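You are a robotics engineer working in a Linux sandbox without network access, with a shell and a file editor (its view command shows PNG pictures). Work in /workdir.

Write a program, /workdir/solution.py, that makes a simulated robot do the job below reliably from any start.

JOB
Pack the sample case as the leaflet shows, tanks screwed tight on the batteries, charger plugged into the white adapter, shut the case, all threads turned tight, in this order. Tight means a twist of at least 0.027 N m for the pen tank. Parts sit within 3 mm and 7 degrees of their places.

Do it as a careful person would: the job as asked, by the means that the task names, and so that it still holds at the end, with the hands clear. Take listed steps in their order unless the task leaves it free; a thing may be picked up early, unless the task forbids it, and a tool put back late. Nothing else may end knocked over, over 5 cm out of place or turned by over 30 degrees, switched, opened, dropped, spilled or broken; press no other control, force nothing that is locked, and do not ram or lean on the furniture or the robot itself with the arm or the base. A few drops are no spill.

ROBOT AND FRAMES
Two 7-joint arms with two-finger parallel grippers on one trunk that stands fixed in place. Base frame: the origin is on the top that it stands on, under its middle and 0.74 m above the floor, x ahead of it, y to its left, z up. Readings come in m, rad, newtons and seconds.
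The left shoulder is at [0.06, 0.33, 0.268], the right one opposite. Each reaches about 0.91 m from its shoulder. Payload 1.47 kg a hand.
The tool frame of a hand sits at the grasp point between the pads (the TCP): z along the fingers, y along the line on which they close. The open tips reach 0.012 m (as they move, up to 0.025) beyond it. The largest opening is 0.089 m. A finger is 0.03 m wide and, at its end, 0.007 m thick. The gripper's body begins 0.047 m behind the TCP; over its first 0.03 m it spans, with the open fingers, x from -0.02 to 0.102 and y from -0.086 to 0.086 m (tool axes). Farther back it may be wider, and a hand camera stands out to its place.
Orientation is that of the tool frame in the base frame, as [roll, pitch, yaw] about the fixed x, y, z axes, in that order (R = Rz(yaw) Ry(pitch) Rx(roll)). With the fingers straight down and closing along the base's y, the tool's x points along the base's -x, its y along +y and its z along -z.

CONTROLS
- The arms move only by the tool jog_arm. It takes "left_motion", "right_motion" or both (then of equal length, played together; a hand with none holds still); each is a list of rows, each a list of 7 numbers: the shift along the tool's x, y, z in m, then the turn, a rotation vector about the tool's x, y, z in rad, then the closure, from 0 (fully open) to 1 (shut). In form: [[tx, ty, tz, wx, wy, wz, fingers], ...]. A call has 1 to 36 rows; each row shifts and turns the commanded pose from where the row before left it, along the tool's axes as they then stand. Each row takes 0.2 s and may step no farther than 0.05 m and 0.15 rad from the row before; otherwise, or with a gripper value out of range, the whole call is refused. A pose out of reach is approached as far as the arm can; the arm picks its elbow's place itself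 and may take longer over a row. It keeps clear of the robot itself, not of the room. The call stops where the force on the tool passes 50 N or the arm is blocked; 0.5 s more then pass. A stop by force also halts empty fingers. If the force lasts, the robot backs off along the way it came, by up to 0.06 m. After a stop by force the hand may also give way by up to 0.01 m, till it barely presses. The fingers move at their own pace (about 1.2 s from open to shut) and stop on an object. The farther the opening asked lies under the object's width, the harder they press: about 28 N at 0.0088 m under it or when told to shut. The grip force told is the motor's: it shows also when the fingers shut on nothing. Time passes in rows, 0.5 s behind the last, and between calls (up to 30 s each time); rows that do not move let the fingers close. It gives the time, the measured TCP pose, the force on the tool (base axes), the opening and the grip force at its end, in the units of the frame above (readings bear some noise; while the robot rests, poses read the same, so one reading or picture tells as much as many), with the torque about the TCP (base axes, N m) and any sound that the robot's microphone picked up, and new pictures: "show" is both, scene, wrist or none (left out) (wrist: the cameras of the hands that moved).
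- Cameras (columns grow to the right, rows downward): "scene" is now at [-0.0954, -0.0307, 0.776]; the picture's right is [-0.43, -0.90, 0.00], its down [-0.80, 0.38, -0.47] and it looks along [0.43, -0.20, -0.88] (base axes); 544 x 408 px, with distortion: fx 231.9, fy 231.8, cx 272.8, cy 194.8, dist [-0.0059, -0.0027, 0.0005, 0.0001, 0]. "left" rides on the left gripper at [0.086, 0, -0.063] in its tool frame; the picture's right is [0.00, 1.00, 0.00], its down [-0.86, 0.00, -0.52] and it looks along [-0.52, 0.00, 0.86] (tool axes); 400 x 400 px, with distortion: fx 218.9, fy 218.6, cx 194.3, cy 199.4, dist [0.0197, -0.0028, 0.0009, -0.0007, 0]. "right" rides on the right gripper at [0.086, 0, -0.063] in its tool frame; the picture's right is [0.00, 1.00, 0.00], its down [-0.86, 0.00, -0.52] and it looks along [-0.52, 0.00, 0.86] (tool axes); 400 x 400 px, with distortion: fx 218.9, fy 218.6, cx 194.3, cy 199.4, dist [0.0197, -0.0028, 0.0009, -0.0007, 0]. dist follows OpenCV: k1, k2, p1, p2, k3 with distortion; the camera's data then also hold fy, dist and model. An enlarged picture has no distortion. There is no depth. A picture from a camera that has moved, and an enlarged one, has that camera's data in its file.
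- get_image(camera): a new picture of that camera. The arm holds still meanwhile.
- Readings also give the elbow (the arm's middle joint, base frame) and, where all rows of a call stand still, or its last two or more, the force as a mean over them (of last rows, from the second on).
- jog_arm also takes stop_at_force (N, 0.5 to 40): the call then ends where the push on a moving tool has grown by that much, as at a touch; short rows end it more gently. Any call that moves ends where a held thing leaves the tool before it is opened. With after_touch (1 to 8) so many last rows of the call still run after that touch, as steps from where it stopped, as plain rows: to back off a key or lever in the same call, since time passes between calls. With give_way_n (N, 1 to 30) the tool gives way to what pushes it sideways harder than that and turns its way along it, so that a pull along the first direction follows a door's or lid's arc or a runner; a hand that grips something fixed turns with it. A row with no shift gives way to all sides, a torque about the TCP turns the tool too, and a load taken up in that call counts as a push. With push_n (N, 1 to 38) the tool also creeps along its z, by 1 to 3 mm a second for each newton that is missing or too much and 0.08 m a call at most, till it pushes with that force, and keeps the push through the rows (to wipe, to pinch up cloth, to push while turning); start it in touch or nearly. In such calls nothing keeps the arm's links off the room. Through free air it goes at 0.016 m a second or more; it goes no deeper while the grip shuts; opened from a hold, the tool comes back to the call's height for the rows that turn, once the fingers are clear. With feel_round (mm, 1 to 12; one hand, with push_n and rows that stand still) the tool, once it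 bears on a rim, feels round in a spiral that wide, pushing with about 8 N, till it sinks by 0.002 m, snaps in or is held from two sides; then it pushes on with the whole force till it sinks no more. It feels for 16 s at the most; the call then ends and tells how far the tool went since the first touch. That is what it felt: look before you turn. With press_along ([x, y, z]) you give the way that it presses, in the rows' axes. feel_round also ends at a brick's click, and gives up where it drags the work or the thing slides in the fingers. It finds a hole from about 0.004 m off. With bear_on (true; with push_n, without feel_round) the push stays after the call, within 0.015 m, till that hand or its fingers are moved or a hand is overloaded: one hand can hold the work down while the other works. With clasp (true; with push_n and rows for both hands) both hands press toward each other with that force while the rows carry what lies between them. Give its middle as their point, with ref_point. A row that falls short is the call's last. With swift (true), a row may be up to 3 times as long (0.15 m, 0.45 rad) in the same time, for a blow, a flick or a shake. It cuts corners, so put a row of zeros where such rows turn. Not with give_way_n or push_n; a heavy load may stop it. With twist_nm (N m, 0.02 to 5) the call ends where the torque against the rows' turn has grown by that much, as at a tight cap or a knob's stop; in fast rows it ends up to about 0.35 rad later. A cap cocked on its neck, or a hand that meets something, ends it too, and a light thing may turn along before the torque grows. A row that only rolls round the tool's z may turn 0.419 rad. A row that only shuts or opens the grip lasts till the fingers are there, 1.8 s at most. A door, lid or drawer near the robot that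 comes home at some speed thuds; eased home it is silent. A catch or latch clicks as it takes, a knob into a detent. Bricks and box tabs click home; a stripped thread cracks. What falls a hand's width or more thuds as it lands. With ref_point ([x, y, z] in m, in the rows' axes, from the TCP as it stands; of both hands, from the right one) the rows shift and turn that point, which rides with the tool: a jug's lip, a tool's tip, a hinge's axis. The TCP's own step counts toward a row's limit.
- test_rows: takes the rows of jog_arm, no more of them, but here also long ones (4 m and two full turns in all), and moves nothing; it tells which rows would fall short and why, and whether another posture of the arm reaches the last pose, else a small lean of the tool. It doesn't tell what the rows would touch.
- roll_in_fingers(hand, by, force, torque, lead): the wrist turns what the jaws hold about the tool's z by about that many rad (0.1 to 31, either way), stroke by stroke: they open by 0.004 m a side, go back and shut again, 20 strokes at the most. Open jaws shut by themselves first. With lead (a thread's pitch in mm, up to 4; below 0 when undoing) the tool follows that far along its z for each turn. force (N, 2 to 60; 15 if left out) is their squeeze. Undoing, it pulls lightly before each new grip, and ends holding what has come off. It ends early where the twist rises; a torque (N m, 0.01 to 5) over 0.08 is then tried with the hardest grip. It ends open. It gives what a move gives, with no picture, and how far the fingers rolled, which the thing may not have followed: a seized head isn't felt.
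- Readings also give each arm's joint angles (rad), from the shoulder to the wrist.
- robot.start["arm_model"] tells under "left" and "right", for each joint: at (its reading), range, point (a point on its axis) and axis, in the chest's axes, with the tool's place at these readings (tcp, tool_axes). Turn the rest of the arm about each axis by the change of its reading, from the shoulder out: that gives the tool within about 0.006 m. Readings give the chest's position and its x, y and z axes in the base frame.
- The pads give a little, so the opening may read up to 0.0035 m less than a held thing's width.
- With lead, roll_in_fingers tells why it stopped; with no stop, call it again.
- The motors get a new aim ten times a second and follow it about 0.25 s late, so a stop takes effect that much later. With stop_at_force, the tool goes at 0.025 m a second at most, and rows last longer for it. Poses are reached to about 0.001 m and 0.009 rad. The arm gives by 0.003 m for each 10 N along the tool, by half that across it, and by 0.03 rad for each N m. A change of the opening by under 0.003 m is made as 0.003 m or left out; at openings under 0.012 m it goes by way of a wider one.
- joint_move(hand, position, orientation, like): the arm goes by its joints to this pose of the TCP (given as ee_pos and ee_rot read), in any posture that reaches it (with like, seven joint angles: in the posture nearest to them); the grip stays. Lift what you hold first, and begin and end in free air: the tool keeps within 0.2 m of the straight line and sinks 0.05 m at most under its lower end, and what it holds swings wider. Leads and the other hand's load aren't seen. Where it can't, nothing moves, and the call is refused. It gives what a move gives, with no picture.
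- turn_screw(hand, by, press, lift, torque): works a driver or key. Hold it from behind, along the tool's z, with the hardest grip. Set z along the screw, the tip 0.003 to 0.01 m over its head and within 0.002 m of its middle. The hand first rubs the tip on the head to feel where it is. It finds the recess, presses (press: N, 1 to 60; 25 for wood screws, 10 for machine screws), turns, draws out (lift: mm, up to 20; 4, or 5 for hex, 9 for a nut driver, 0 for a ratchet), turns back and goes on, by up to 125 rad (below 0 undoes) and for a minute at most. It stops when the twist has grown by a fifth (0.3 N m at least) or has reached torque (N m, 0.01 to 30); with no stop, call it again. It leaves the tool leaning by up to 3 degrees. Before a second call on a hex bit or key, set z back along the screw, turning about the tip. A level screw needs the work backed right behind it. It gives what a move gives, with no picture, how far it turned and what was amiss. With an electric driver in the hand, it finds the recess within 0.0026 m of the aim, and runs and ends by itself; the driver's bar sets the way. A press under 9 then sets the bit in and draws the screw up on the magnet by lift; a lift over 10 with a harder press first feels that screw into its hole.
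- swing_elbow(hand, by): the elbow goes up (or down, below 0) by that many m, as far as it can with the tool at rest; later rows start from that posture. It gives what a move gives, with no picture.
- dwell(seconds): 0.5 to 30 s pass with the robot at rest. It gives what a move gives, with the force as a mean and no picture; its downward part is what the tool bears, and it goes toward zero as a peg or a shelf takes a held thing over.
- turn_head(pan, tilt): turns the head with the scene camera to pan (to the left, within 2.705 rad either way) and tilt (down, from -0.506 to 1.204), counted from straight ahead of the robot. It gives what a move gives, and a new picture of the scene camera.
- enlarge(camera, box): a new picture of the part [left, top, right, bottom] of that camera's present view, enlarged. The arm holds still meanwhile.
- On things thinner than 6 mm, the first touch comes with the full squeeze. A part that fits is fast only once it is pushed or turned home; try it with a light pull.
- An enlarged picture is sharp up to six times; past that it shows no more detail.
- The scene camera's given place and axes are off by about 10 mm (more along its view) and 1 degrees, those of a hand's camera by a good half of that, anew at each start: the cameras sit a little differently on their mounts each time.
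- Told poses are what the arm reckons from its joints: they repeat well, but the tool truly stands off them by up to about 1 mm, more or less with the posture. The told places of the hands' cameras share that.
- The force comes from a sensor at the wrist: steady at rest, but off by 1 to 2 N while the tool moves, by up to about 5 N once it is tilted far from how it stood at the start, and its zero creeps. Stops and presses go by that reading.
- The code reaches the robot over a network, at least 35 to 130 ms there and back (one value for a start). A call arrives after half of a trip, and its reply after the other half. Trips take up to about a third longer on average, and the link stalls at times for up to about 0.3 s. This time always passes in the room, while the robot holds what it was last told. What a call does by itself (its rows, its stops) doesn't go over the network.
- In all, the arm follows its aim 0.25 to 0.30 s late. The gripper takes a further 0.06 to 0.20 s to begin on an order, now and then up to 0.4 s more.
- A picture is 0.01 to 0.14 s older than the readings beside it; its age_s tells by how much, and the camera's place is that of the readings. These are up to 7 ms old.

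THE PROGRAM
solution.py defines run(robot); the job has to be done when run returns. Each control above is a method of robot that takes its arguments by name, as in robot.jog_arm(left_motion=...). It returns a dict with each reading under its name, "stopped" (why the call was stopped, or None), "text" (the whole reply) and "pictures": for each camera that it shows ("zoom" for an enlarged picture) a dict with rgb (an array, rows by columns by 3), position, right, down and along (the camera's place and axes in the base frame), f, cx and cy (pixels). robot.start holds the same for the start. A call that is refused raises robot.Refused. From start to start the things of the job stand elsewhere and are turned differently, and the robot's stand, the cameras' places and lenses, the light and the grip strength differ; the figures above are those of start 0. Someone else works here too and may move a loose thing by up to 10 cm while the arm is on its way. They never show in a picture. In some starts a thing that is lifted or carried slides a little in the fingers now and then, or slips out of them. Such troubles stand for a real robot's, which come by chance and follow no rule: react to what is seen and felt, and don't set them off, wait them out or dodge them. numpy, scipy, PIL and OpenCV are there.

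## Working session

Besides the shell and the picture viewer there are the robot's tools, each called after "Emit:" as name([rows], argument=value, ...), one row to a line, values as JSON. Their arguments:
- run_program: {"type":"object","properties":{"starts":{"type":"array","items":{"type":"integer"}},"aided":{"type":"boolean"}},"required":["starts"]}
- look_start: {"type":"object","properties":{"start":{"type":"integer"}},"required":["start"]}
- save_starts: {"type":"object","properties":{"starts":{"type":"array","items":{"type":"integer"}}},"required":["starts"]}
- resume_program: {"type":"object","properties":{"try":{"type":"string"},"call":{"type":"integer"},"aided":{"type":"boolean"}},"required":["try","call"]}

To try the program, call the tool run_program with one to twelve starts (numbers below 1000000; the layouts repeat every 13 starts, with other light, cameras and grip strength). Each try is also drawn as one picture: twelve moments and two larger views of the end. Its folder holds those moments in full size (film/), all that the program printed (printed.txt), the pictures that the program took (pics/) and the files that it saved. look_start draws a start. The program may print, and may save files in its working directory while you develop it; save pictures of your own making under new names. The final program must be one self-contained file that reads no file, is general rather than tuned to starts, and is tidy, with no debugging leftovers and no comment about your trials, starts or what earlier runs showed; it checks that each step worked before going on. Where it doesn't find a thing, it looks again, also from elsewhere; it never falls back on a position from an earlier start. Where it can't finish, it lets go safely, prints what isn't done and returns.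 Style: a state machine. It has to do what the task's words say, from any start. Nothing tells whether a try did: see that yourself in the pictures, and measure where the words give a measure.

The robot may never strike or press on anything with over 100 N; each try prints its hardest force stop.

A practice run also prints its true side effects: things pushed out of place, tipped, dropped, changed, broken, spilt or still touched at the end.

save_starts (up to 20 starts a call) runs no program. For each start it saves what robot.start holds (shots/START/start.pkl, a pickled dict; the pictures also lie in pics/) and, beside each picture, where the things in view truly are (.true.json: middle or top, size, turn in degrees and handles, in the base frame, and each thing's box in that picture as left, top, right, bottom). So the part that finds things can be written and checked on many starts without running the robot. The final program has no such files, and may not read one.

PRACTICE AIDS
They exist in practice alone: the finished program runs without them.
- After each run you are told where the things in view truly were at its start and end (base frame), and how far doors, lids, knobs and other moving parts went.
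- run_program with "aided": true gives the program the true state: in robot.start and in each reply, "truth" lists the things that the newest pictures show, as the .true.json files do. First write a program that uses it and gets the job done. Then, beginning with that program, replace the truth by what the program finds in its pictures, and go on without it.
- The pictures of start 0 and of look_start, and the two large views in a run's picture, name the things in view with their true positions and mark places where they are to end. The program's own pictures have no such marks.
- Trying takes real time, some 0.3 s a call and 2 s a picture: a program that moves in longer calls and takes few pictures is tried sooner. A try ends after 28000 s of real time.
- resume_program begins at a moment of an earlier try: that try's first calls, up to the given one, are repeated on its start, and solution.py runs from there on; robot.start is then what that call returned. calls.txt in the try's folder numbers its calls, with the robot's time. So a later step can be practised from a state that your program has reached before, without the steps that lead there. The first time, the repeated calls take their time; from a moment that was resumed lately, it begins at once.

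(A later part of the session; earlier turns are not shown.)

```bash
cd /workdir && cat src/a_geom.py src/b_arm.py src/c_shapes.py
```

```text
"""Pack the sample case as its leaflet shows and shut it.

The hand cameras are calibrated on their own fingers, every part is found by its colours and measured by
fitting its outline, and the arms move on routes that are checked against the lid, the room and each other.
Poses are 4 x 4 matrices in the base frame; lengths are in metres unless a table says millimetres.
"""
import itertools
from collections import Counter
from dataclasses import dataclass, field
from enum import Enum, auto

import cv2
import numpy as np
from scipy.sparse.csgraph import dijkstra
from scipy.spatial.transform import Rotation

MM = 0.001
DEG = np.pi / 180
UP = np.array([0.0, 0.0, 1.0])


class Trouble(Exception):
    """A step did not work; the state machine takes stock and tries it again."""


class Refusal(Trouble):
    """The robot refused a call, and nothing moved."""


# ---------------------------------------------------------------- geometry

def shift(x=0.0, y=0.0, z=0.0):
    pose = np.eye(4)
    pose[:3, 3] = x, y, z
    return pose


def turn(x=0.0, y=0.0, z=0.0):
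    pose = np.eye(4)
    pose[:3, :3] = cv2.Rodrigues(np.array([x, y, z], float))[0]
    return pose


def inv(pose):
    return np.linalg.inv(pose)


def apply(pose, points):
    """Points (..., n, 3) carried by a pose or by a stack of poses."""
    points = np.asarray(points, float)
    if points.ndim == 1:
        return pose[..., :3, :3] @ points + pose[..., :3, 3]
    return points @ np.swapaxes(pose[..., :3, :3], -1, -2) + pose[..., None, :3, 3]


def unit(vectors):
    return vectors / np.maximum(np.linalg.norm(vectors, axis=-1, keepdims=True), 1e-12)


def rotvec(pose):
    return Rotation.from_matrix(pose[..., :3, :3]).as_rotvec()


def nudge(pose, change):
    """The pose shifted by change[:3] and turned about its origin by change[3:], both in the outer frame."""
    moved = turn(*change[3:]) @ pose
    moved[:3, 3] = pose[:3, 3] + change[:3]
    return moved


def offset(start, end):
    """The change that nudges start onto end."""
    return np.r_[end[:3, 3] - start[:3, 3], rotvec(end @ inv(start))]


def raised(pose, height):
    return shift(z=height) @ pose


def heading(vector):
    return np.arctan2(vector[1], vector[0])


def angle_between(a, b):
    return np.arccos(np.clip(unit(a) @ unit(b), -1, 1))


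def frame(origin, x_axis, z_hint):
    """The pose with this origin and x axis whose z axis lies nearest to z_hint."""
    x_axis = unit(np.asarray(x_axis, float))
    y_axis = unit(np.cross(z_hint, x_axis))
    pose = shift(*origin)
    pose[:3, :3] = np.c_[x_axis, y_axis, np.cross(x_axis, y_axis)]
    return pose


def aligned(pose, like):
    """The pose of a round part, rolled about its axis to agree with another."""
    return frame(pose[:3, 3], pose[:3, 0], like[:3, 2])


def pointing_down(yaw, lean=0.0):
    """Fingers down with the camera's side at this heading; the hand's top leans toward that side."""
    return turn(z=yaw) @ turn(x=np.pi) @ turn(y=-lean)


def box_distance(pose, half, points):
    """Signed distance of points from a box."""
    beyond = np.abs((points - pose[:3, 3]) @ pose[:3, :3]) - half
    return np.linalg.norm(np.maximum(beyond, 0), axis=-1) + np.minimum(beyond.max(-1), 0)


def ball_distance(balls, points):
    """Signed distance of points from the nearest of some balls (x, y, z, radius)."""
    squares = (points ** 2).sum(-1)[..., None] - 2 * points @ balls[:, :3].T + (balls[:, :3] ** 2).sum(-1)
    return (np.sqrt(np.abs(squares)) - balls[:, 3]).min(-1, initial=np.inf)


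# ---------------------------------------------------------------- arms and routes

FULL_OPENING = 0.0887
# Balls round the right arm's links with all joints at zero, from its base: link, x, y, z, radius (mm).
LINK_BALLS = np.array([
    (0, 0, 0, 30, 64), (0, 0, 0, 90, 50), (0, 0, 0, 140, 50), (1, 0, 0, 200, 50), (1, 0, -10, 268, 56),
    (1, 0, 40, 268, 54), (2, 0, 110, 268, 28), (2, 0, 95, 315, 48), (2, 0, 85, 370, 50), (2, 0, 40, 390, 55),
    (2, 0, 0, 400, 55), (3, 0, 0, 470, 48), (3, 30, 0, 530, 50), (3, 52, 0, 561, 50), (3, 52, -40, 561, 50),
    (3, 40, 0, 590, 45), (4, 52, -85, 561, 48), (4, 30, -85, 620, 40), (4, -10, -50, 680, 50),
    (4, -25, 0, 710, 48), (5, -25, 0, 770, 45), (5, -25, 20, 830, 40), (5, -25, 50, 903, 45),
    (6, -25, -20, 903, 45), (6, -65, -10, 900, 45), (6, -101, 0, 890, 42), (6, -101, 0, 940, 42),
    (7, -101, 0, 990, 40), (7, -101, 0, 1035, 43)])
# Balls round the gripper's body, the box on its back and its camera, in the tool frame: x, y, z, radius (mm).
BODY_BALLS = np.array([
    (0, 28, -70, 28), (0, -28, -70, 28), (0, 0, -70, 28), (0, 18, -100, 36), (0, -18, -100, 36),
    (-38, 0, -92, 22), (-38, 0, -110, 22), (93, 0, -75, 21), (65, 0, -97, 15)])
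# Boxes round the head's foot and stalk, the leaflet's stand and the two walls: pose and half sizes.
ROOM = [(shift(-0.025, 0, 0.07), (0.07, 0.045, 0.07)), (shift(0.04, 0, 0.085), (0.035, 0.022, 0.022)),
        (shift(-0.06, -0.01, 0.4), (0.085, 0.04, 0.4)), (shift(-0.05, -0.64, 0.107) @ turn(y=-28 * DEG), (0.06, 0.24, 0.15)),
        (shift(0, 0.96, 0.5), (2, 0.5, 1)), (shift(-0.64, 0, 0.5), (0.5, 2, 1))]
TABLE = shift(z=-0.5), (2, 2, 0.504)
WORK_AREA = np.array([(0.08, -0.82), (0.42, 0.30)])
TABLE_AREA = np.array([(0.08, -0.88), (0.48, 0.38)])
ROUTE_FLOOR = 0.045
ROUTE_MARGIN = 0.012
CHOICE_MARGIN = 0.008
WORK_MARGIN = 0.005
NO_LOAD = np.zeros((0, 4))


def finger_tip(opening):
    """How far the finger tips reach beyond the TCP at this opening."""
    return np.sqrt(0.055 ** 2 - (0.035465 - (FULL_OPENING - opening) / 2) ** 2) - 0.030039


def finger_balls(opening):
    """Balls round the knuckles (first four) and the fingers, in the tool frame."""
    half, tip = opening / 2, finger_tip(opening)
    side = [(0, 0.033 + 0.7 * half, -0.042, 0.021), (0, 0.016 + half, -0.02, 0.017)]
    side += [(x, half + 0.005, tip - z, 0.0085) for x in (-0.008, 0.008) for z in (0.009, 0.026)]
    return np.array([(x, sign * y, z, r) for x, y, z, r in side for sign in (1, -1)])


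class Arm:
    """Kinematics of one arm, for stacks of postures."""

    def __init__(self, start, side):
        model, chest = start["arm_model"][side], np.array(start["chest position"])
        self.mirror = 1 if side == "right" else -1
        self.reading, self.limits = np.array(model["at"]), np.array(model["range"])
        self.axes, self.points = unit(np.array(model["axis"], float)), np.array(model["point"]) + chest
        self.twists = np.zeros((7, 4, 4))
        for twist, axis, point in zip(self.twists, self.axes, self.points):
            twist[:3, :3] = np.cross(np.eye(3), axis)
            twist[:3, 3] = np.cross(point, axis)
        self.tool_at_reading = frame(np.array(model["tcp"]) + chest, model["tool_axes"][0], model["tool_axes"][2])
        self.base = self.points[0] * (1, 1, 0)
        self.link_of = LINK_BALLS[:, 0]
        upright = LINK_BALLS[:, 1:4] * (MM, self.mirror * MM, MM) + self.base
        self.centres = apply(inv(self.links(np.zeros(7)))[self.link_of], upright[:, None])

    def links(self, joints):
        change = (joints - self.reading)[..., None, None]
        steps = np.eye(4) + np.sin(change) * self.twists + (1 - np.cos(change)) * (self.twists @ self.twists)
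        poses = [np.broadcast_to(np.eye(4), steps.shape[:-3] + (4, 4))]
        for joint in range(7):
            poses.append(poses[-1] @ steps[..., joint, :, :])
        return np.stack(poses, -3)

    def tool(self, joints):
        return self.links(joints)[..., 7, :, :] @ self.tool_at_reading

    def balls(self, joints, tool_balls):
        """Centres and radii of the balls round the links, followed by those that ride with the tool."""
        links = self.links(joints)
        on_links = apply(links[..., self.link_of, :, :], self.centres)[..., 0, :]
        on_tool = apply(links[..., 7, :, :] @ self.tool_at_reading, tool_balls[:, :3])
        return np.concatenate([on_links, on_tool], -2), np.r_[LINK_BALLS[:, 4] * MM, tool_balls[:, 3]]

    def solve(self, goal, joints, rounds):
        """The postures nearest to the given ones that put the tool at the goal, and which of them get there."""
        for _ in range(rounds):
            links = self.links(joints)
            tool = links[:, 7] @ self.tool_at_reading
            axes = (links[:, :7, :3, :3] @ self.axes[:, :, None])[..., 0]
            levers = tool[:, None, :3, 3] - apply(links[:, :7], self.points[:, None])[:, :, 0]
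            error = np.c_[goal[..., :3, 3] - tool[:, :3, 3],
                          0.3 * rotvec(goal[..., :3, :3] @ np.swapaxes(tool[:, :3, :3], 1, 2))]
            effect = np.concatenate([np.cross(axes, levers), 0.3 * axes], 2)
            step = (effect @ np.linalg.solve(np.swapaxes(effect, 1, 2) @ effect + 1e-4 * np.eye(6),
                                             error[..., None]))[..., 0]
            step /= np.maximum(1, np.abs(step).max(1, keepdims=True) / 0.5)
            joints = np.clip(joints + step, self.limits[:, 0] + 0.08, self.limits[:, 1] - 0.08)
        return joints, np.linalg.norm(error, axis=1) < 1.5 * MM

    def seeds(self, goal):
        """Rough postures with the elbow up, from which to solve for a goal."""
        bearing = self.mirror * heading(apply(goal, (0, 0, -0.2)) - self.base)
        return np.array([(bearing - elbow, -0.3, elbow, 2.3, wrist, 1.2, roll) for elbow in (-1.2, -0.6, 0, 0.6, 1.2)
                         for wrist in (-1.2, 0, 1.2) for roll in (-2.0, 0, 2.0)])


class Planner:
    """Clearance, postures and routes of one arm.

    Nothing may touch the walls. The floors (boxes too) and the balls round other things are kept clear of as well,
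    except by the finger tips and their load at work.
    """

    def __init__(self, arm, joints, opening, load, walls, floors, things):
        self.arm, self.joints, self.walls, self.floors, self.things = arm, joints, walls, floors, things
        self.loaded = len(load) > 0
        self.tool_balls = np.vstack([BODY_BALLS * MM, finger_balls(opening), load])
        link_of = np.r_[arm.link_of, np.full(len(self.tool_balls), 8)]
        self.tips = np.arange(len(link_of)) >= len(LINK_BALLS) + len(BODY_BALLS) + 4
        self.moving = link_of >= 2
        near, far = link_of[:, None], link_of[None]
        self.pairs = np.nonzero((near <= 2) & (far >= 5) | (near <= 4) & (far >= 7) | (near == 5) & (far == 8))

    def clearance(self, joints, working=False):
        """The least gap of each posture."""
        centres, radii = self.arm.balls(joints, self.tool_balls)
        first, second = self.pairs
        own = np.linalg.norm(centres[:, first] - centres[:, second], axis=-1) - radii[first] - radii[second]
        walls = np.min([box_distance(*box, centres) for box in self.walls], 0)
        rest = np.min([box_distance(*box, centres) for box in self.floors] + [ball_distance(self.things, centres)], 0)
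        gaps = np.minimum(walls, np.where(self.tips & working, np.inf, rest)) - radii
        return np.minimum(gaps[:, self.moving].min(1), own.min(1))

    def lowest(self, joints):
        centres, radii = self.arm.balls(joints, self.tool_balls)
        return (centres[..., 2] - radii)[:, self.moving].min(1)

    def follow(self, joints, poses):
        """Where straight moves through the poses lead from each posture, and the least gap on the way."""
        least = self.clearance(joints, working=True)
        for start, end in zip(poses, poses[1:]):
            change = offset(start, end)
            count = int(max(np.linalg.norm(change[:3]) / 0.03, np.linalg.norm(change[3:]) / 0.15)) + 1
            for step in range(1, count + 1):
                joints, reached = self.arm.solve(nudge(start, change * step / count), joints, 3)
                least = np.where(reached, np.minimum(least, self.clearance(joints, working=True)), -1)
        return joints, least

    def postures(self, poses, margin=ROUTE_MARGIN):
        """(cost, posture) at the first pose, best first, from which the others are reached in straight moves."""
        joints, reached = self.arm.solve(poses[0], np.vstack([self.joints, self.arm.seeds(poses[0])]), 22)
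        joints = joints[reached]
        if not len(joints):
            return []
        ends, gaps = self.follow(joints, poses)
        slack = np.minimum(np.abs(joints[..., None] - self.arm.limits), np.abs(ends[..., None] - self.arm.limits))
        costs = (60 * np.maximum(0.035 - gaps, 0) + 2 * np.maximum(0.4 - slack.min((1, 2)), 0)
                 + 0.1 * np.abs(joints - self.joints).max(1) + 0.15 * np.abs(joints[:, 2])
                 + 0.1 * np.abs(joints[:, 4]) + np.maximum(0.3 - joints[:, 5], 0))
        return [(costs[k], joints[k]) for k in np.argsort(costs) if gaps[k] >= margin]

    def route(self, goal, shunned):
        """Postures that lead to the goal on straight lines of the joints and round the shunned ones, or None.

        A load stays low over the table.
        """
        ends = np.array([self.joints, goal])
        berths = [(posture, min(0.3, 0.8 * np.abs(ends - posture).max(1).min())) for posture in shunned]
        places = self.arm.tool(ends)[:, :3, 3]
        margin = min(ROUTE_MARGIN, self.clearance(ends).min() - 2 * MM)
        floor = min(ROUTE_FLOOR, self.lowest(ends).min() - 2 * MM)
        low = np.minimum(WORK_AREA[0], places[:, :2].min(0) - 0.01)
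        high = np.maximum(WORK_AREA[1], places[:, :2].max(0) + 0.01)
        random = np.random.default_rng(0)
        for count, headroom in ((0, 0.04), (60, 0.04), (150, 0.08), (200, 0.25), (400, 0.35)):
            ceiling = places[:, 2].max() + (headroom if self.loaded else headroom + 0.15)

            def free(joints):
                at = self.arm.tool(joints)[:, :3, 3]
                over_table = (at[:, :2] > low).all(1) & (at[:, :2] < high).all(1)
                return np.all([self.clearance(joints) >= margin, self.lowest(joints) > floor, at[:, 2] < ceiling,
                               over_table | (not self.loaded)]
                              + [np.abs(joints - posture).max(1) >= berth for posture, berth in berths], 0)

            nodes = ends
            if count:
                share = np.clip(random.uniform(-0.2, 1.2, (count, 1)), 0, 1)
                seeds = ends[0] + share * (ends[1] - ends[0]) + random.normal(0, 0.1 + headroom, (count, 7))
                vias = self.arm.tool(seeds)
                vias[:, :2, 3] += random.normal(0, 0.06, (count, 2))
                vias[:, 2, 3] = random.uniform(places[:, 2].min(), ceiling, count)
                joints = self.arm.solve(vias, seeds, 6)[0]
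                nodes = np.vstack([ends, joints[free(joints)]])
            path = self._shortest(nodes, free)
            if path:
                return path
        return None

    @staticmethod
    def _shortest(nodes, free):
        """The shortest free way from the first node to the second; edges are checked only when they are needed."""
        weights = np.linalg.norm((nodes[:, None] - nodes) * (1, 1, 0.7, 1, 0.5, 0.7, 0.4), axis=-1) ** 1.2 + 0.1
        checked = set()
        for _ in range(250):
            lengths, before = dijkstra(weights, indices=1, return_predecessors=True)
            if np.isinf(lengths[0]):
                return None
            path = [0]
            while path[-1] != 1:
                path.append(before[path[-1]])
            for a, b in sorted(set(zip(path, path[1:])) - checked):
                if not free(np.linspace(nodes[a], nodes[b], int(np.abs(nodes[a] - nodes[b]).max() / 0.04) + 2)).all():
                    weights[a, b] = weights[b, a] = 0
                    break
                checked.add((a, b))
            else:
                return list(nodes[path[1:]])
        return None


# ---------------------------------------------------------------- shapes

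SIDES = np.arange(24) * 2 * np.pi / 24


def ring(half_y, half_z=None, corner=None):
    """A rounded rectangle or a circle, as its reach (mm) toward each of the SIDES."""
    half_z = half_y if half_z is None else half_z
    corner = min(half_y, half_z) if corner is None else corner
    return (half_y - corner) * np.abs(np.cos(SIDES)) + (half_z - corner) * np.abs(np.sin(SIDES)) + corner


def along(corners, spacing, closed=False):
    """Evenly spaced points of a polygon, and its direction at each."""
    corners = np.vstack([corners, corners[:1]]) if closed else np.asarray(corners, float)
    legs = np.diff(corners, axis=0)
    ends = np.cumsum(np.linalg.norm(legs, axis=1))
    count = int(ends[-1] / spacing + 0.5)
    run = (np.arange(count) + 0.5) * ends[-1] / max(count, 1)
    leg = np.searchsorted(ends, run)
    return corners[leg + 1] - unit(legs)[leg] * (ends[leg] - run)[:, None], unit(legs)[leg]


class Shape:
    """Coloured convex solids, each lofted between two sections along x: (colour, x0, section0, x1, section1) in mm."""

    def __init__(self, solids):
        self.solids = solids
        self.colours = np.array([solid[0] for solid in solids] + ["outside"])
        half = (SIDES[1] - SIDES[0]) / 2
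        planes, corners = [], []
        for _, x0, section0, x1, section1 in solids:
            slope = (section1 - section0) / (x1 - x0)
            sides = np.c_[-slope, np.cos(SIDES), np.sin(SIDES), (section0 - slope * x0) * MM]
            planes.append(np.vstack([sides, (-1, 0, 0, -x0 * MM), (1, 0, 0, x1 * MM)]))
            corners.append([np.c_[np.full(len(SIDES), x),
                                  (np.roll(reach, -1) * -np.sin(SIDES) + reach * np.sin(SIDES + 2 * half)),
                                  (np.roll(reach, -1) * np.cos(SIDES) - reach * np.cos(SIDES + 2 * half))]
                            * (MM, MM / np.sin(2 * half), MM / np.sin(2 * half))
                            for x, reach in ((x0, section0), (x1, section1))])
        self.planes, self.corners = np.array(planes), np.array(corners)
        self.low, self.high = self.corners.min((0, 1, 2)), self.corners.max((0, 1, 2))
        self.middle, self.size = (self.low + self.high) / 2, self.high - self.low

    def __add__(self, other):
        return Shape(self.solids + other.solids)

    def cast(self, eye, points, grown=0.0):
        """Along the sight lines from the eye to the points: how far the shape is, and which solid (-1: none)."""
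        room = (self.planes[..., 3] + grown - self.planes[..., :3] @ eye).astype(np.float32)[..., None]
        rate = (self.planes[..., :3] @ unit(points - eye).T + 1e-9).astype(np.float32)
        depth = room / rate
        enter, leave = np.where(rate < 0, depth, 0).max(1), np.where(rate > 0, depth, np.inf).min(1)
        enter = np.where(enter < leave, enter, np.inf)
        return enter.min(0), np.where(np.isfinite(enter.min(0)), enter.argmin(0), -1)

    def outline(self, eye, spacing=1.2 * MM):
        """The colour borders that the eye sees: points, directions across them, and the colours on both sides."""
        lines = []
        for solid, (planes, (first, last)) in enumerate(zip(self.planes, self.corners)):
            facing = planes[:len(SIDES), :3] @ eye > planes[:len(SIDES), 3]
            pieces = [along(first, spacing, True), along(last, spacing, True)]
            pieces += [along([first[k], last[k]], spacing) for k in np.nonzero(facing != np.roll(facing, -1))[0]]
            lines += [(points, tangents, np.full(len(points), solid)) for points, tangents in pieces]
        points, tangents, own = (np.concatenate(column) for column in zip(*lines))
        across = unit(np.cross(tangents, points - eye))
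        depth, solid = (a.reshape(2, -1) for a in self.cast(eye, np.vstack([points - 0.15 * MM * across,
                                                                           points + 0.15 * MM * across])))
        open_view = (solid == own) | (depth > np.linalg.norm(points - eye, axis=1) - 0.5 * MM)
        colours = self.colours[solid]
        keep = (solid == own).any(0) & open_view.all(0) & (colours[0] != colours[1])
        return points[keep], across[keep], colours[:, keep]

    def balls(self, pose):
        """Balls along x that fill the shape."""
        radius = self.size.min() / 2
        places = np.linspace(self.low[0] + radius, self.high[0] - radius, int(self.size[0] / radius))
        return np.c_[apply(pose, np.outer(places, (1, 0, 0))), np.full(len(places), radius)]

    def distance(self, pose, points):
        return box_distance(pose @ shift(*self.middle), self.size / 2, points)

    def resting(self, rotation):
        """The pose in which the shape, turned so, rests on the origin with its middle above it."""
        return raised(rotation, np.abs(rotation[2, :3]) @ self.size / 2) @ shift(*-self.middle)

    def points(self, pose):
        return apply(pose, self.corners.reshape(-1, 3))


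def turned(*stations):
    """A round shape from stations (x, radius, colour up to the next station or None) in mm."""
    return Shape([(colour, x0, ring(r0), x1, ring(r1))
                  for (x0, r0, colour), (x1, r1, _) in zip(stations, stations[1:]) if colour])


def block(colour, x0, x1, half_y, half_z, corner):
    """A box with rounded edges."""
    steps = [(corner * (1 - np.cos(angle)), corner * (1 - np.sin(angle))) for angle in (12 * DEG, 45 * DEG, 78 * DEG)]
    stations = [(x0 + x, cut) for x, cut in steps] + [(x1 - x, cut) for x, cut in steps[::-1]]
    stations = [(x, ring(half_y - cut, half_z - cut, corner - cut)) for x, cut in stations]
    return Shape([(colour, *first, *last) for first, last in zip(stations, stations[1:])])


def battery_shape(colour):
    return turned((-82.1, 6, colour), (-81.1, 7, "metal"), (-78.2, 7, colour), (-6.05, 7, "metal"), (-0.5, 7, "metal"),
                  (0, 6.5, None), (-1, 4.2, "hole"), (0.03, 4.2, None))


def bottle_shape(colour):
    return turned((0, 8.05, "cream"), (1.45, 9.5, "cream"), (4.15, 9.5, colour), (36.15, 9.5, "cream"),
                  (39.6, 9.5, "cream"), (42.1, 7.3, colour), (59.5, 7.3, colour), (62.1, 4.9, None))


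TANK = turned((-4.65, 2, "metal"), (-3.75, 2.9, "metal"), (0, 2.9, None), (0, 6.3, "metal"), (0.75, 7.05, "metal"),
              (9.1, 7.05, "blue"), (41.1, 7.05, "metal"), (45.6, 7.05, "metal"), (47.15, 5.45, "black"), (47.2, 5.4, None),
              (47.15, 4.5, "black"), (61.5, 4.5, "black"), (62.15, 3.85, None))
CAR_ADAPTER = turned((0, 10.8, "black"), (1.65, 12.45, "black"), (5.25, 12.45, "orange"), (8, 12.45, "black"),
                     (19.1, 12.45, "black"), (20.1, 11.45, None), (20.1, 9.5, "black"), (52.2, 9.5, "black"),
                     (55.3, 6.8, None), (55.3, 2.4, "metal"), (57.5, 2.4, "metal"), (58, 1.9, None))
CHARGER = (block("black", -33.65, 0, 9.9, 6.9, 2.5) + turned((-34.05, 5.55, "metal"), (-33, 5.55, None))
           + turned((-34.1, 3.35, "black"), (-33, 3.35, None))
           + Shape([("white", -0.1, ring(6.05, 2.3, 0), 9.1, ring(6.05, 2.3, 0)),
                    ("white", 9.1, ring(6.05, 2.3, 0), 9.9, ring(5.45, 1.7, 0))]))
ADAPTER = block("white", 0, 40, 15, 12, 1.2) + Shape([("hole", -0.05, ring(6.4, 2.65, 0), 1, ring(6.4, 2.65, 0))])
TIN = turned((0, 15.2, "orange"), (0.5, 15.7, "orange"), (18.9, 15.7, "orange"), (19.9, 14.7, None))
COIL = (turned((0, 4.6, "outside"), (8, 4.6, None), (9.7, 7.2, "metal"), (9.8, 7.2, None), (9.8, 6.47, "metal"),
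               (19.1, 6.47, None), (19.1, 6.65, "navy"), (20.6, 6.65, None), (20.6, 6.47, "white"), (21.1, 6.47, "white"),
               (22, 5.55, None)) + turned((21, 2.53, "black"), (22.05, 2.53, None)))


def finger_boxes(opening):
    """The two fingers' plates, backings and knuckles, and the palm, in the tool frame: middle and half sizes."""
    half, tip = opening / 2, finger_tip(opening)
    side = [(half + 0.0035, tip - 0.03, (0.016, 0.0035, 0.03)), (half + 0.012, tip - 0.043, (0.008, 0.006, 0.035)),
            (half + 0.014, tip - 0.05, (0.012, 0.008, 0.018)), (0.026 + 0.8 * half, -0.045, (0.012, 0.018, 0.013))]
    return [((0, sign * y, z), size) for y, z, size in side for sign in (1, -1)] + [((0, 0, -0.065), (0.022, 0.12, 0.019))]


def hidden_by_fingers(tool, opening, eye, points, margin=0.8 * MM):
    """Which sight lines pass through a finger, or close by one, be it before the point or behind it."""
    eye, points = apply(inv(tool), eye), apply(inv(tool), points)
    rate = points - eye + 1e-12
    hidden = np.zeros(len(points), bool)
    for middle, half in finger_boxes(opening):
        a, b = (np.subtract(middle, half) - margin - eye) / rate, (np.add(middle, half) + margin - eye) / rate
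        hidden |= np.minimum(a, b).max(1).clip(0) < np.maximum(a, b).min(1)
    return hidden
```

```bash
cd /workdir && cat src/d_vision.py src/e_models.py src/f_parts.py
```

```text
# ---------------------------------------------------------------- vision

# Colours against the boards' grey, as logarithms: brightness, red over green, green over blue.
PALETTE = {"red": (-0.5, 0.88, -0.09), "yellow": (0, 0.12, 0.72), "green": (-0.4, -0.79, 0.3), "brown": (-0.6, 0.29, 0.22),
           "purple": (-0.45, 0.27, -0.54), "blue": (0.1, -0.28, -0.13), "orange": (-0.2, 0.37, 0.62)}
# Colours told by their contrast with what lies beside them: the step in brightness, and their tint.
SHADES = {"white": (0.25, 0, 0), "cream": (0.25, 0.05, 0.16), "black": (-0.2, 0, 0)}


class Picture:
    """An undistorted picture with its camera's pose (x right, y down, z along the view)."""

    def __init__(self, shot, pose, grey=0.0):
        self.pose, self.eye, self.maps = pose, pose[:3, 3], {}
        self.focal, self.centre = shot["f"], np.array([shot["cx"], shot["cy"]])
        self.size = np.array(shot["rgb"].shape[1::-1])
        self.tones = np.log(cv2.GaussianBlur(shot["rgb"].astype(np.float32), (0, 0), 0.8) + 12) - np.float32(grey)

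    def pixels(self, points):
        local = (points - self.eye) @ self.pose[:3, :3]
        return self.centre + self.focal * local[..., :2] / np.maximum(local[..., 2:], 0.01)

    def shows(self, pixels, border=2):
        return ((pixels > border) & (pixels < self.size - 1 - border)).all(-1)

    def conceals(self, points, hidden):
        """Which points lie outside the picture or, by hidden(eye, points), behind something."""
        return ~self.shows(self.pixels(points), 3) | hidden(self.eye, points)

    def on_level(self, pixels, height):
        """Where the sight lines of the pixels meet a level plane."""
        rays = np.c_[(pixels - self.centre) / self.focal, np.ones(len(pixels))] @ self.pose[:3, :3].T
        return self.eye + rays * (height - self.eye[2]) / np.minimum(rays[:, 2:], -1e-3)

    def sample(self, image, pixels):
        pixels = pixels.astype(np.float32)
        return cv2.remap(image, pixels[..., 0], pixels[..., 1], cv2.INTER_LINEAR, borderMode=cv2.BORDER_REPLICATE)

    def grey(self):
        """The tone of the boards and the foam: of all that is not dark in the work area, the less yellow part."""
        pixels = self.pixels(work_grid(4 * MM, 0.0))
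        tones = self.sample(self.tones, pixels[None, self.shows(pixels, 40)])[0]
        tones = tones[tones.mean(1) > np.percentile(tones.mean(1), 80) - 0.8]
        yellow = tones[:, 0] - tones[:, 2]
        return np.median(tones[yellow < np.percentile(yellow, 10) + 0.12], 0)

    def likeness(self, colour):
        """A map of how well each pixel agrees with a colour; a step of 1 is a clear border."""
        if colour not in self.maps:
            light, tint = self.tones.mean(2), -np.diff(self.tones) @ np.complex64([1, 1j])
            if colour in SHADES:
                step, *wanted = SHADES[colour]
                self.maps[colour] = light / step - np.abs(tint - complex(*wanted)) / 0.2
            else:
                brightness, *wanted = PALETTE[colour]
                ratio = tint / complex(*wanted)
                self.maps[colour] = (np.clip((np.abs(ratio) - 0.4) / 0.25, 0, 1)
                                     * np.exp(-(np.angle(ratio) / 0.25) ** 2 - ((light - brightness) / 0.9) ** 2))
        return self.maps[colour]

    def edges(self, points, across, brighter, reach):
        """For each outline point the strongest edge near it: its pixel, its normal and a weight.

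        brighter is +1 or -1 where the picture is known to get brighter or darker across the outline, else 0.
        """
        pixels = self.pixels(points)
        tangent = unit(self.pixels(points + 0.1 * MM * np.cross(unit(points - self.eye), across)) - pixels)
        normal = np.c_[tangent[:, 1], -tangent[:, 0]]
        normal *= np.sign(((self.pixels(points + 0.1 * MM * across) - pixels) * normal).sum(1, keepdims=True))
        steps = np.arange(-reach - 2, reach + 2.01, 0.5)
        lines = pixels[:, None] + steps[:, None] * normal[:, None]
        profile = np.mean([self.sample(self.tones, lines + side * tangent[:, None]) for side in (-1.5, 0, 1.5)], 0)
        profile = np.exp(profile) / np.exp(profile.mean(1, keepdims=True))
        slope, steps = profile[:, 2:] - profile[:, :-2], steps[1:-1]
        strength = np.linalg.norm(slope, axis=2) * (slope.sum(2) * brighter[:, None] >= 0)
        before, here, after = strength[:, :-2], strength[:, 1:-1], strength[:, 2:]
        merit = np.sqrt(here) * (here >= before) * (here > after) * np.exp(-(steps[1:-1] / reach) ** 2)
        best = np.arange(len(points)), merit.argmax(1)
        a, b, c = before[best], here[best], after[best]
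        found = steps[1:-1][best[1]] + 0.25 * (a - c) / np.minimum(a - 2 * b + c, -1e-9)
        weight = np.clip(b / 0.08 - 0.25, 0, 1) * (merit[best] > 0) * self.shows(pixels, 3)
        return pixels + np.clip(found, -reach - 1, reach + 1)[:, None] * normal, normal, weight


def fit(views, pose, spread, reach, axes=np.eye(3), prior=None, pivot=(0, 0, 0)):
    """Lay a model's outline on the edges of pictures; gives the pose and the share of the outline that was found.

    views holds (picture, outline) pairs, where outline(picture, pose) gives the points, their directions across
    and the brighter side in the model's frame. spread tells how far the pose may lie from the prior (three
    shifts along the axes, three turns about the model's pivot), and reach how far off edges are sought at first.
    """
    prior = pose if prior is None else prior
    scale = np.kron(np.eye(2), axes.T) / np.array(spread)[:, None]
    stiffness, share, to_pivot = scale.T @ scale, 0.0, shift(*pivot)
    for stage, shrink in enumerate((1, 0.7, 0.45, 0.3, 0.2, 0.12)):
        if stage % 2 == 0:
            outlines = [outline(picture, pose) for picture, outline in views]
        matches = []
        for (picture, _), (points, across, brighter) in zip(views, outlines):
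            if len(points) < 8:
                return prior, 0.0
            density = picture.focal / np.linalg.norm(apply(pose, points.mean(0)) - picture.eye)
            near = max(2.0, shrink * reach * density)
            found = picture.edges(apply(pose, points), across @ pose[:3, :3].T, brighter, near)
            matches.append((picture, points, *found, near, max(0.3, 0.06 * MM * density)))
        for _ in range(3):
            normal_matrix, agreeing = stiffness.copy(), []
            gradient = stiffness @ offset(prior @ to_pivot, pose @ to_pivot)
            for picture, points, pixels, normal, weight, near, noise in matches:
                placed = apply(pose, points)
                local = (placed - picture.eye) @ picture.pose[:3, :3]
                misfit = ((picture.pixels(placed) - pixels) * normal).sum(1)
                effect = np.c_[normal, -(normal * local[:, :2]).sum(1) / local[:, 2]] @ picture.pose[:3, :3].T
                effect *= picture.focal / local[:, 2:]
                effect = np.c_[effect, np.cross(placed - apply(pose, pivot), effect)]
                trust = weight / (1 + (misfit / max(2 * noise, near / 3)) ** 2) ** 2 * 40 / len(points) / noise ** 2
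                normal_matrix += effect.T @ (effect * trust[:, None])
                gradient += effect.T @ (trust * misfit)
                agreeing.append((weight > 0) & (np.abs(misfit) < 3 * noise))
            pose = nudge(pose @ to_pivot, -np.linalg.solve(normal_matrix, gradient)) @ inv(to_pivot)
            share = np.concatenate(agreeing).mean()
    return pose, share


def shape_outline(shape, hidden, light=("white", "cream")):
    """The outline function of a part; hidden(eye, points) tells which points other things hide."""
    def outline(picture, pose):
        points, across, colours = shape.outline(apply(inv(pose), picture.eye))
        shade = 1.0 * np.isin(colours, light) - np.isin(colours, ("black", "navy", "hole"))
        keep = ~picture.conceals(apply(pose, points), hidden)
        return points[keep], across[keep], np.sign(shade[1] - shade[0])[keep]
    return outline


def in_batches(score, poses):
    return np.concatenate([np.zeros(0)] + [score(poses[k:k + 4000]) for k in range(0, len(poses), 4000)])


def spread_out(places, stances):
    """Each of the stances at each of the places."""
    poses = np.repeat(np.array(stances)[None], len(places), 0)
    poses[..., :3, 3] += places[:, None]
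    return poses.reshape(-1, 4, 4)


def search(score, poses, moves, keep=8):
    """The best poses by a score: the given ones are ranked, then the best are improved by ever smaller moves."""
    mixes = np.array(list(itertools.product((0, -1, 1), repeat=len(moves)))) @ np.array(moves)
    poses = poses[np.argsort(-in_batches(score, poses))[:keep]]
    for size in (1, 0.5, 0.5, 0.25):
        tries = np.repeat(poses[:, None], len(mixes), 1)
        tries[..., :3, :3] = Rotation.from_rotvec(size * mixes[:, 3:]).as_matrix() @ tries[..., :3, :3]
        tries[..., :3, 3] += size * mixes[:, :3]
        values = score(tries.reshape(-1, 4, 4)).reshape(len(poses), -1)
        poses, values = tries[np.arange(len(poses)), values.argmax(1)], values.max(1)
    order = np.argsort(-values)
    return poses[order], values[order]


def lattice(pose, moves, counts):
    """The pose nudged by all whole multiples of the moves, up to counts either way."""
    mixes = np.array(list(itertools.product(*[range(-count, count + 1) for count in counts]))) @ np.array(moves)
    poses = np.tile(pose, (len(mixes), 1, 1))
    poses[:, :3, :3] = Rotation.from_rotvec(mixes[:, 3:]).as_matrix() @ pose[:3, :3]
    poses[:, :3, 3] += mixes[:, :3]
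    return poses


def contrast_score(picture, points, across, brighter, width):
    """A score of poses: how far the picture gets brighter, darker or at least different across an outline as it should."""
    def score(poses):
        inner, outer = (picture.sample(picture.tones, picture.pixels(apply(poses, points + side * width * across)))
                        for side in (-1, 1))
        step = np.where(brighter == 0, np.abs(outer - inner).max(2), (outer - inner).mean(2) * brighter)
        return np.clip(step, -0.3, 0.3).mean(1) / 0.3
    return score


def colour_score(picture, shape, eye, width, hidden=None):
    """A score of poses: how far the shape's colours, as seen from an eye in its frame, begin and end where they should."""
    points, across, _ = shape.outline(eye, 1.5 * width)
    pairs = np.array([points - width * across, points + width * across])
    colours = shape.colours[shape.cast(eye, pairs.reshape(-1, 3))[1]].reshape(2, -1)
    usable = (colours[0] != colours[1]) & (~(hidden(pairs[0]) | hidden(pairs[1])) if hidden else True)
    groups = [(colour, np.concatenate([pairs[:, usable & (colours[0] == colour)], pairs[::-1, usable & (colours[1] == colour)]], 1))
              for colour in (*PALETTE, *SHADES)]
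    groups = [(colour, samples) for colour, samples in groups if samples.size]
    weights = np.sqrt([samples.size for _, samples in groups])

    def score(poses):
        total = np.zeros(len(poses))
        for (colour, samples), weight in zip(groups, weights):
            inside, outside = (picture.sample(picture.likeness(colour), picture.pixels(apply(poses, side))) for side in samples)
            total += weight / weights.sum() * np.clip(inside - outside, -1, 1).mean(1)
        return total
    return score


def work_grid(spacing, height):
    """Points all over the part of the table where things may lie."""
    (x0, y0), (x1, y1) = TABLE_AREA
    return np.stack(np.meshgrid(np.arange(x0, x1, spacing), np.arange(y0, y1, spacing), height), -1).reshape(-1, 3)


def search_near(score, pose, steps, counts, pivot, axes=np.eye(3)):
    """The best poses, and their scores, up to counts steps away: three shifts along the axes, three turns about the pivot."""
    to_pivot, searched = shift(*pivot), np.nonzero(counts)[0]
    moves = (np.kron(np.eye(2), axes.T) * np.array(steps)[:, None])[searched]
    poses, values = search(lambda poses: score(poses @ inv(to_pivot)),
                           lattice(pose @ to_pivot, moves, np.array(counts)[searched]), moves, 3)
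    return poses @ inv(to_pivot), values


# How far a resting part is sought (in steps of 2 mm and 5 degrees), and how far it may then be fitted.
ON_ITS_LEVEL = (6, 6, 0, 0, 0, 3), (5 * MM, 5 * MM, 0.5 * MM, 0.01, 0.01, 0.1)
ANYHOW = (4, 4, 5, 1, 1, 2), (5 * MM, 5 * MM, 5 * MM, 0.1, 0.1, 0.1)


def locate(shape, pose, views, counts, spread):
    """The pose near a given one that suits (picture, hidden) pairs best, its colour score and its share of the outline."""
    def agreement(near, width):
        scores = [colour_score(picture, shape, apply(inv(near), picture.eye), width,
                               lambda points: picture.conceals(apply(near, points), hidden)) for picture, hidden in views]
        return lambda poses: np.mean([score(poses) for score in scores], 0)

    for counts in (counts, np.minimum(counts, 1)):
        pose = search_near(agreement(pose, 1.3 * MM), pose, [2 * MM] * 3 + [5 * DEG] * 3, counts, shape.middle)[0][0]
    pose, share = fit([(picture, shape_outline(shape, hidden)) for picture, hidden in views], pose, spread, 2 * MM,
                      pivot=shape.middle)
    return pose, agreement(pose, MM)(pose[None])[0], share


def combine(sightings):
    """The nudge that sets a part on its mate, from (eye, part's pose, mate's pose) for each camera.

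    A camera is trusted across its line of sight far more than along it.
    """
    weights, sums = np.zeros((6, 6)), np.zeros(6)
    for eye, part, mate in sightings:
        sideways = unit(np.cross(mate[:3, 0], part[:3, 3] - eye))
        weight = np.eye(6)
        weight[:3, :3] += 30 * np.outer(sideways, sideways)
        weight[3:, 3:] += 30 * np.outer(np.cross(mate[:3, 0], sideways), np.cross(mate[:3, 0], sideways))
        weights, sums = weights + weight, sums + weight @ offset(part, mate)
    return np.linalg.solve(weights, sums)


def stitch(shots):
    """One shot from overlapping enlarged shots of a view, from the top left one to the bottom right one."""
    first, last = shots[0], shots[-1]
    size = [int(len(last["rgb"]) + first[key] - last[key]) - 2 for key in ("cx", "cy")]
    canvas = np.zeros((size[1], size[0], 3), np.float32)
    for shot in shots:
        scale = first["f"] / shot["f"]
        onto = np.array([[scale, 0, first["cx"] - scale * shot["cx"]], [0, scale, first["cy"] - scale * shot["cy"]]])
        tile = cv2.warpAffine(shot["rgb"].astype(np.float32), onto, size, borderValue=(np.nan,) * 3)
        covered = np.isfinite(tile[..., 0])
        shared = covered & (canvas.min(2) > 40)
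        exposure = np.median(canvas[shared] / (tile[shared] + 0.1)) if shared.any() else 1.0
        canvas[covered] = exposure * tile[covered]
    return {**first, "rgb": canvas}


# ---------------------------------------------------------------- the fingers and the case as the cameras see them

# Straight edges of a finger (mm): from and to (x, y beyond the pad's face, z beyond the tip), and the way out.
FINGER_EDGES = [((16.05, 6.98, -14), (16.05, 6.98, -5), (1, 1, 0)), ((15.17, 2.8, -1.8), (15.17, 6.2, -1.8), (1, 0, 1)),
                ((-11, 0.06, -1.57), (10, 0.06, -1.57), (0, -1, 1)),
                ((-14.56, 0.06, -30), (-14.56, 0.06, -6), (-1, -1, 0)),
                ((7.99, 13.96, -27), (7.99, 13.96, -14), (1, 1, 0))]

FOAM_TOP = 0.026
HINGE_X = -0.0895
BOTTLE_ROWS = (13.55, -24.45, -62.5, -100.5)
PEN_ROWS = (63.55, 31.55)
COIL_ROWS = (107.55, 81.55, 55.55)
BOTTLE_TAG_X, PEN_TAG_Y = -78.7, -118.2
# Openings in the foam (mm; x toward the case's front, y to its left): x0, x1, y0, y1, or x, y and radius.
POCKETS = ([(x - 7.72, x + 7.72, -113.4, 32.4) for x in PEN_ROWS]
           + [(12.5, 80.5, -66.5, -38.5), (14.35, 40.75, 88.75, 110.35), (17.05, 38.05, 50.7, 88.75),
              (3.55, 51.55, 60.55, 82.55), (-33.75, 0.3, 46.85, 68.3), (-75.25, -33.75, 41.9, 73.3),
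              (-39.5, -17.5, -119.6, 34.55)]
           + [(-50.9, -7.7, y - 10.25, y + 10.25) for y in BOTTLE_ROWS]
           + [(-71.25, -50.9, y - 8, y + 8) for y in BOTTLE_ROWS])
ROUND_POCKETS = [(63.5, y, 6.67) for y in COIL_ROWS] + [(-50.5, 100.6, 16.7)]


def finger_outline(opening):
    pieces = []
    for (start, end, out), sign in itertools.product(FINGER_EDGES, (1, -1)):
        points, tangents = along((np.array([start, end]) * MM + (0, opening / 2, finger_tip(opening))) * (1, sign, 1), MM)
        pieces.append((points, tangents, np.tile(np.multiply(out, (1, sign, 1)), (len(points), 1))))
    points, tangents, out = (np.concatenate(column) for column in zip(*pieces))

    def outline(picture, pose):
        across = unit(np.cross(tangents, points - apply(inv(pose), picture.eye)))
        keep = picture.shows(picture.pixels(apply(pose, points)))
        return points[keep], across[keep], np.sign((across * out).sum(1))[keep]
    return outline


def in_pockets(points, grown=0.0):
    """In how many of the foam's openings each point of the case lies."""
    x, y = points[..., 0] / MM, points[..., 1] / MM
    return (sum((x > x0 - grown) & (x < x1 + grown) & (y > y0 - grown) & (y < y1 + grown) for x0, x1, y0, y1 in POCKETS)
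            + sum(np.hypot(x - cx, y - cy) < radius + grown for cx, cy, radius in ROUND_POCKETS))


def rectangle(x0, x1, y0, y1):
    return along(np.array([(x0, y0, 0), (x1, y0, 0), (x1, y1, 0), (x0, y1, 0)]) * MM, 2.5 * MM, True)


def foam_edges():
    """Points on the edges that the foam shows, the way from each onto the foam, and 1 where that is the brighter side."""
    rims = [rectangle(*pocket) for pocket in POCKETS]
    rims += [along(np.c_[x + radius * np.cos(SIDES), y + radius * np.sin(SIDES), 0 * SIDES] * MM, 2 * MM, True)
             for x, y, radius in ROUND_POCKETS]
    points, tangents = (np.concatenate(column) for column in zip(*rims))
    out = np.cross(tangents, UP)
    keep = np.all([(in_pockets(points + MM * (out + side * tangents)) == 0)
                   & (in_pockets(points + MM * (side * tangents - out)) > 0) for side in (-1.2, 1.2)], 0)
    border, way = along(np.array([(-85.4, -122.4, 0), (84.5, -122.4, 0), (84.5, 121.6, 0), (-85.4, 121.6, 0)]) * MM, 4 * MM)
    edges = [(points[keep], tangents[keep], 1), (border, -way, 1)]
    edges += [(*rectangle(BOTTLE_TAG_X - 5, BOTTLE_TAG_X + 5, y - 11.05, y + 11.05), 0) for y in BOTTLE_ROWS]
    return (np.vstack([points for points, _, _ in edges]), np.cross(np.vstack([way for _, way, _ in edges]), UP),
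            np.concatenate([np.full(len(points), brighter) for points, _, brighter in edges]))


FOAM_POINTS, FOAM_ACROSS, FOAM_BRIGHTER = foam_edges()


def case_outline(hidden):
    def outline(picture, pose):
        keep = ~picture.conceals(apply(pose, FOAM_POINTS), hidden)
        return FOAM_POINTS[keep], FOAM_ACROSS[keep], FOAM_BRIGHTER[keep]
    return outline


# ---------------------------------------------------------------- the parts

UPRIGHT = turn(y=-90 * DEG)
RACK_HEIGHT = 0.02
BOTTLE_COLOURS = ("red", "yellow", "green", "brown")
PEN_COLOURS = ("white", "purple")


def placed_at(x, y, z, yaw):
    """A pose from millimetres and degrees."""
    return shift(x * MM, y * MM, z * MM) @ turn(z=yaw * DEG)


@dataclass(eq=False)
class Grip:
    """A pose of the tool in a part's frame, the width between the pads there, and how much worse than the best it is."""
    pose: np.ndarray
    width: float
    drawback: float


def grips(width, *ways, base=np.eye(4), flipped=2.5):
    """Grips from above on something that lies along x, each with the camera toward either end.

    A way is (place of the finger's middle along x, depth of its lowest point under the axis, lean of the hand's top
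    toward +x) in mm and degrees. The camera sees the part best from the side that the hand leans away from.
    """
    found = []
    for flip, (rank, (place, depth, lean)) in itertools.product((1, -1), enumerate(ways)):
        side, lean = flip * (1 if lean <= 0 else -1), lean * DEG
        height = 4 + 12 * abs(np.sin(lean)) - 4 * np.cos(lean) - depth
        pose = shift(place * MM, 0, height * MM) @ pointing_down(np.pi * (side < 0), lean * side)
        found.append(Grip(base @ pose @ shift(z=-finger_tip(width * MM)), width * MM, 0.6 * rank + (flipped if flip < 0 else 0)))
    return found


@dataclass(eq=False)
class Part:
    """A thing to pack, and what is known of it.

    seat is its place in the case's frame, mate the part that is still to be joined to it, and pose where it last
    rested. mark tells its ends apart: a spot, the way that the spot faces, and a step from it onto plain colour.
    """
    name: str
    shape: Shape
    colour: str
    grips: list
    seat: np.ndarray = None
    mate: object = None
    is_round: bool = True
    stands: bool = False
    mark: tuple = None
    spare_grips: list = field(default_factory=list)
    height: float = RACK_HEIGHT
    pose: np.ndarray = None
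    known: bool = False
    loose: bool = False
    packed: bool = False

    @property
    def centre(self):
        return apply(self.pose, self.shape.middle)

    def join_mate(self):
        self.shape, self.mate = self.shape + self.mate.shape, None


def make_parts():
    """The parts in the leaflet's order. The seats of pens and bottles are set once their tags have been read."""
    battery = grips(14, (-15.5, 6, -25), (-14, 7, -35), (-33.5, 4.5, 25), (-34, 6, 35))
    tank = grips(14, (27.5, 6, -25), (27.5, 6, -15), (10.5, 5, 20), flipped=np.inf)
    bottle = grips(19, (28.5, 5, -30), (29.5, 6, -35), (28, 4, -25), (30.5, 6, -45))
    adapter = Part("white adapter", ADAPTER, "white", grips(30, (18, 0, -55), (18, 0, -60), flipped=np.inf), is_round=False,
                   mark=((0, 0, 0), (-1, 0, 0), (0, 0, 0.007)),
                   spare_grips=grips(40, (0, 3, 0), (0, 3, -20), (0, 3, 20), (0, 3, -35), (0, 3, 35),
                                     base=placed_at(20, 0, 0, 90), flipped=0.5))
    parts = [Part(f"{colour} battery", battery_shape(colour), colour, battery, mate=Part(f"tank {number}", TANK, "blue", tank),
                  mark=((-0.016, 0, 0.007), UP, (0.006, 0, 0))) for number, colour in enumerate(PEN_COLOURS, 1)]
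    parts += [Part("car adapter", CAR_ADAPTER, "black", grips(19.6, (45.5, 5, -25), (46.5, 5, -35)),
                   placed_at(27.55, 109.55, 1.7, -90)),
              Part("charger", CHARGER, "black", grips(20, (-9, 4, -45), (-10, 4, -52), flipped=np.inf),
                   placed_at(-34.5, 57.6, 0.6, 180), adapter, is_round=False)]
    parts += [Part(f"{colour} bottle", bottle_shape(colour), colour, bottle) for colour in BOTTLE_COLOURS]
    parts += [Part("tin", TIN, "orange", grips(31.4, (6, 0, -40), (6, 0, -33), (6, 0, -48), base=shift(0.0095) @ inv(UPRIGHT)),
                   placed_at(-50.5, 100.6, -6.7, 180) @ UPRIGHT, stands=True, height=0.014)]
    parts += [Part(f"coil {number}", COIL, "white", grips(13, (0, 0, 0), base=shift(0.011) @ inv(UPRIGHT), flipped=0),
                   placed_at(63.5, y, -7.7, 90) @ UPRIGHT, stands=True) for number, y in enumerate(COIL_ROWS, 1)]
    return parts
```

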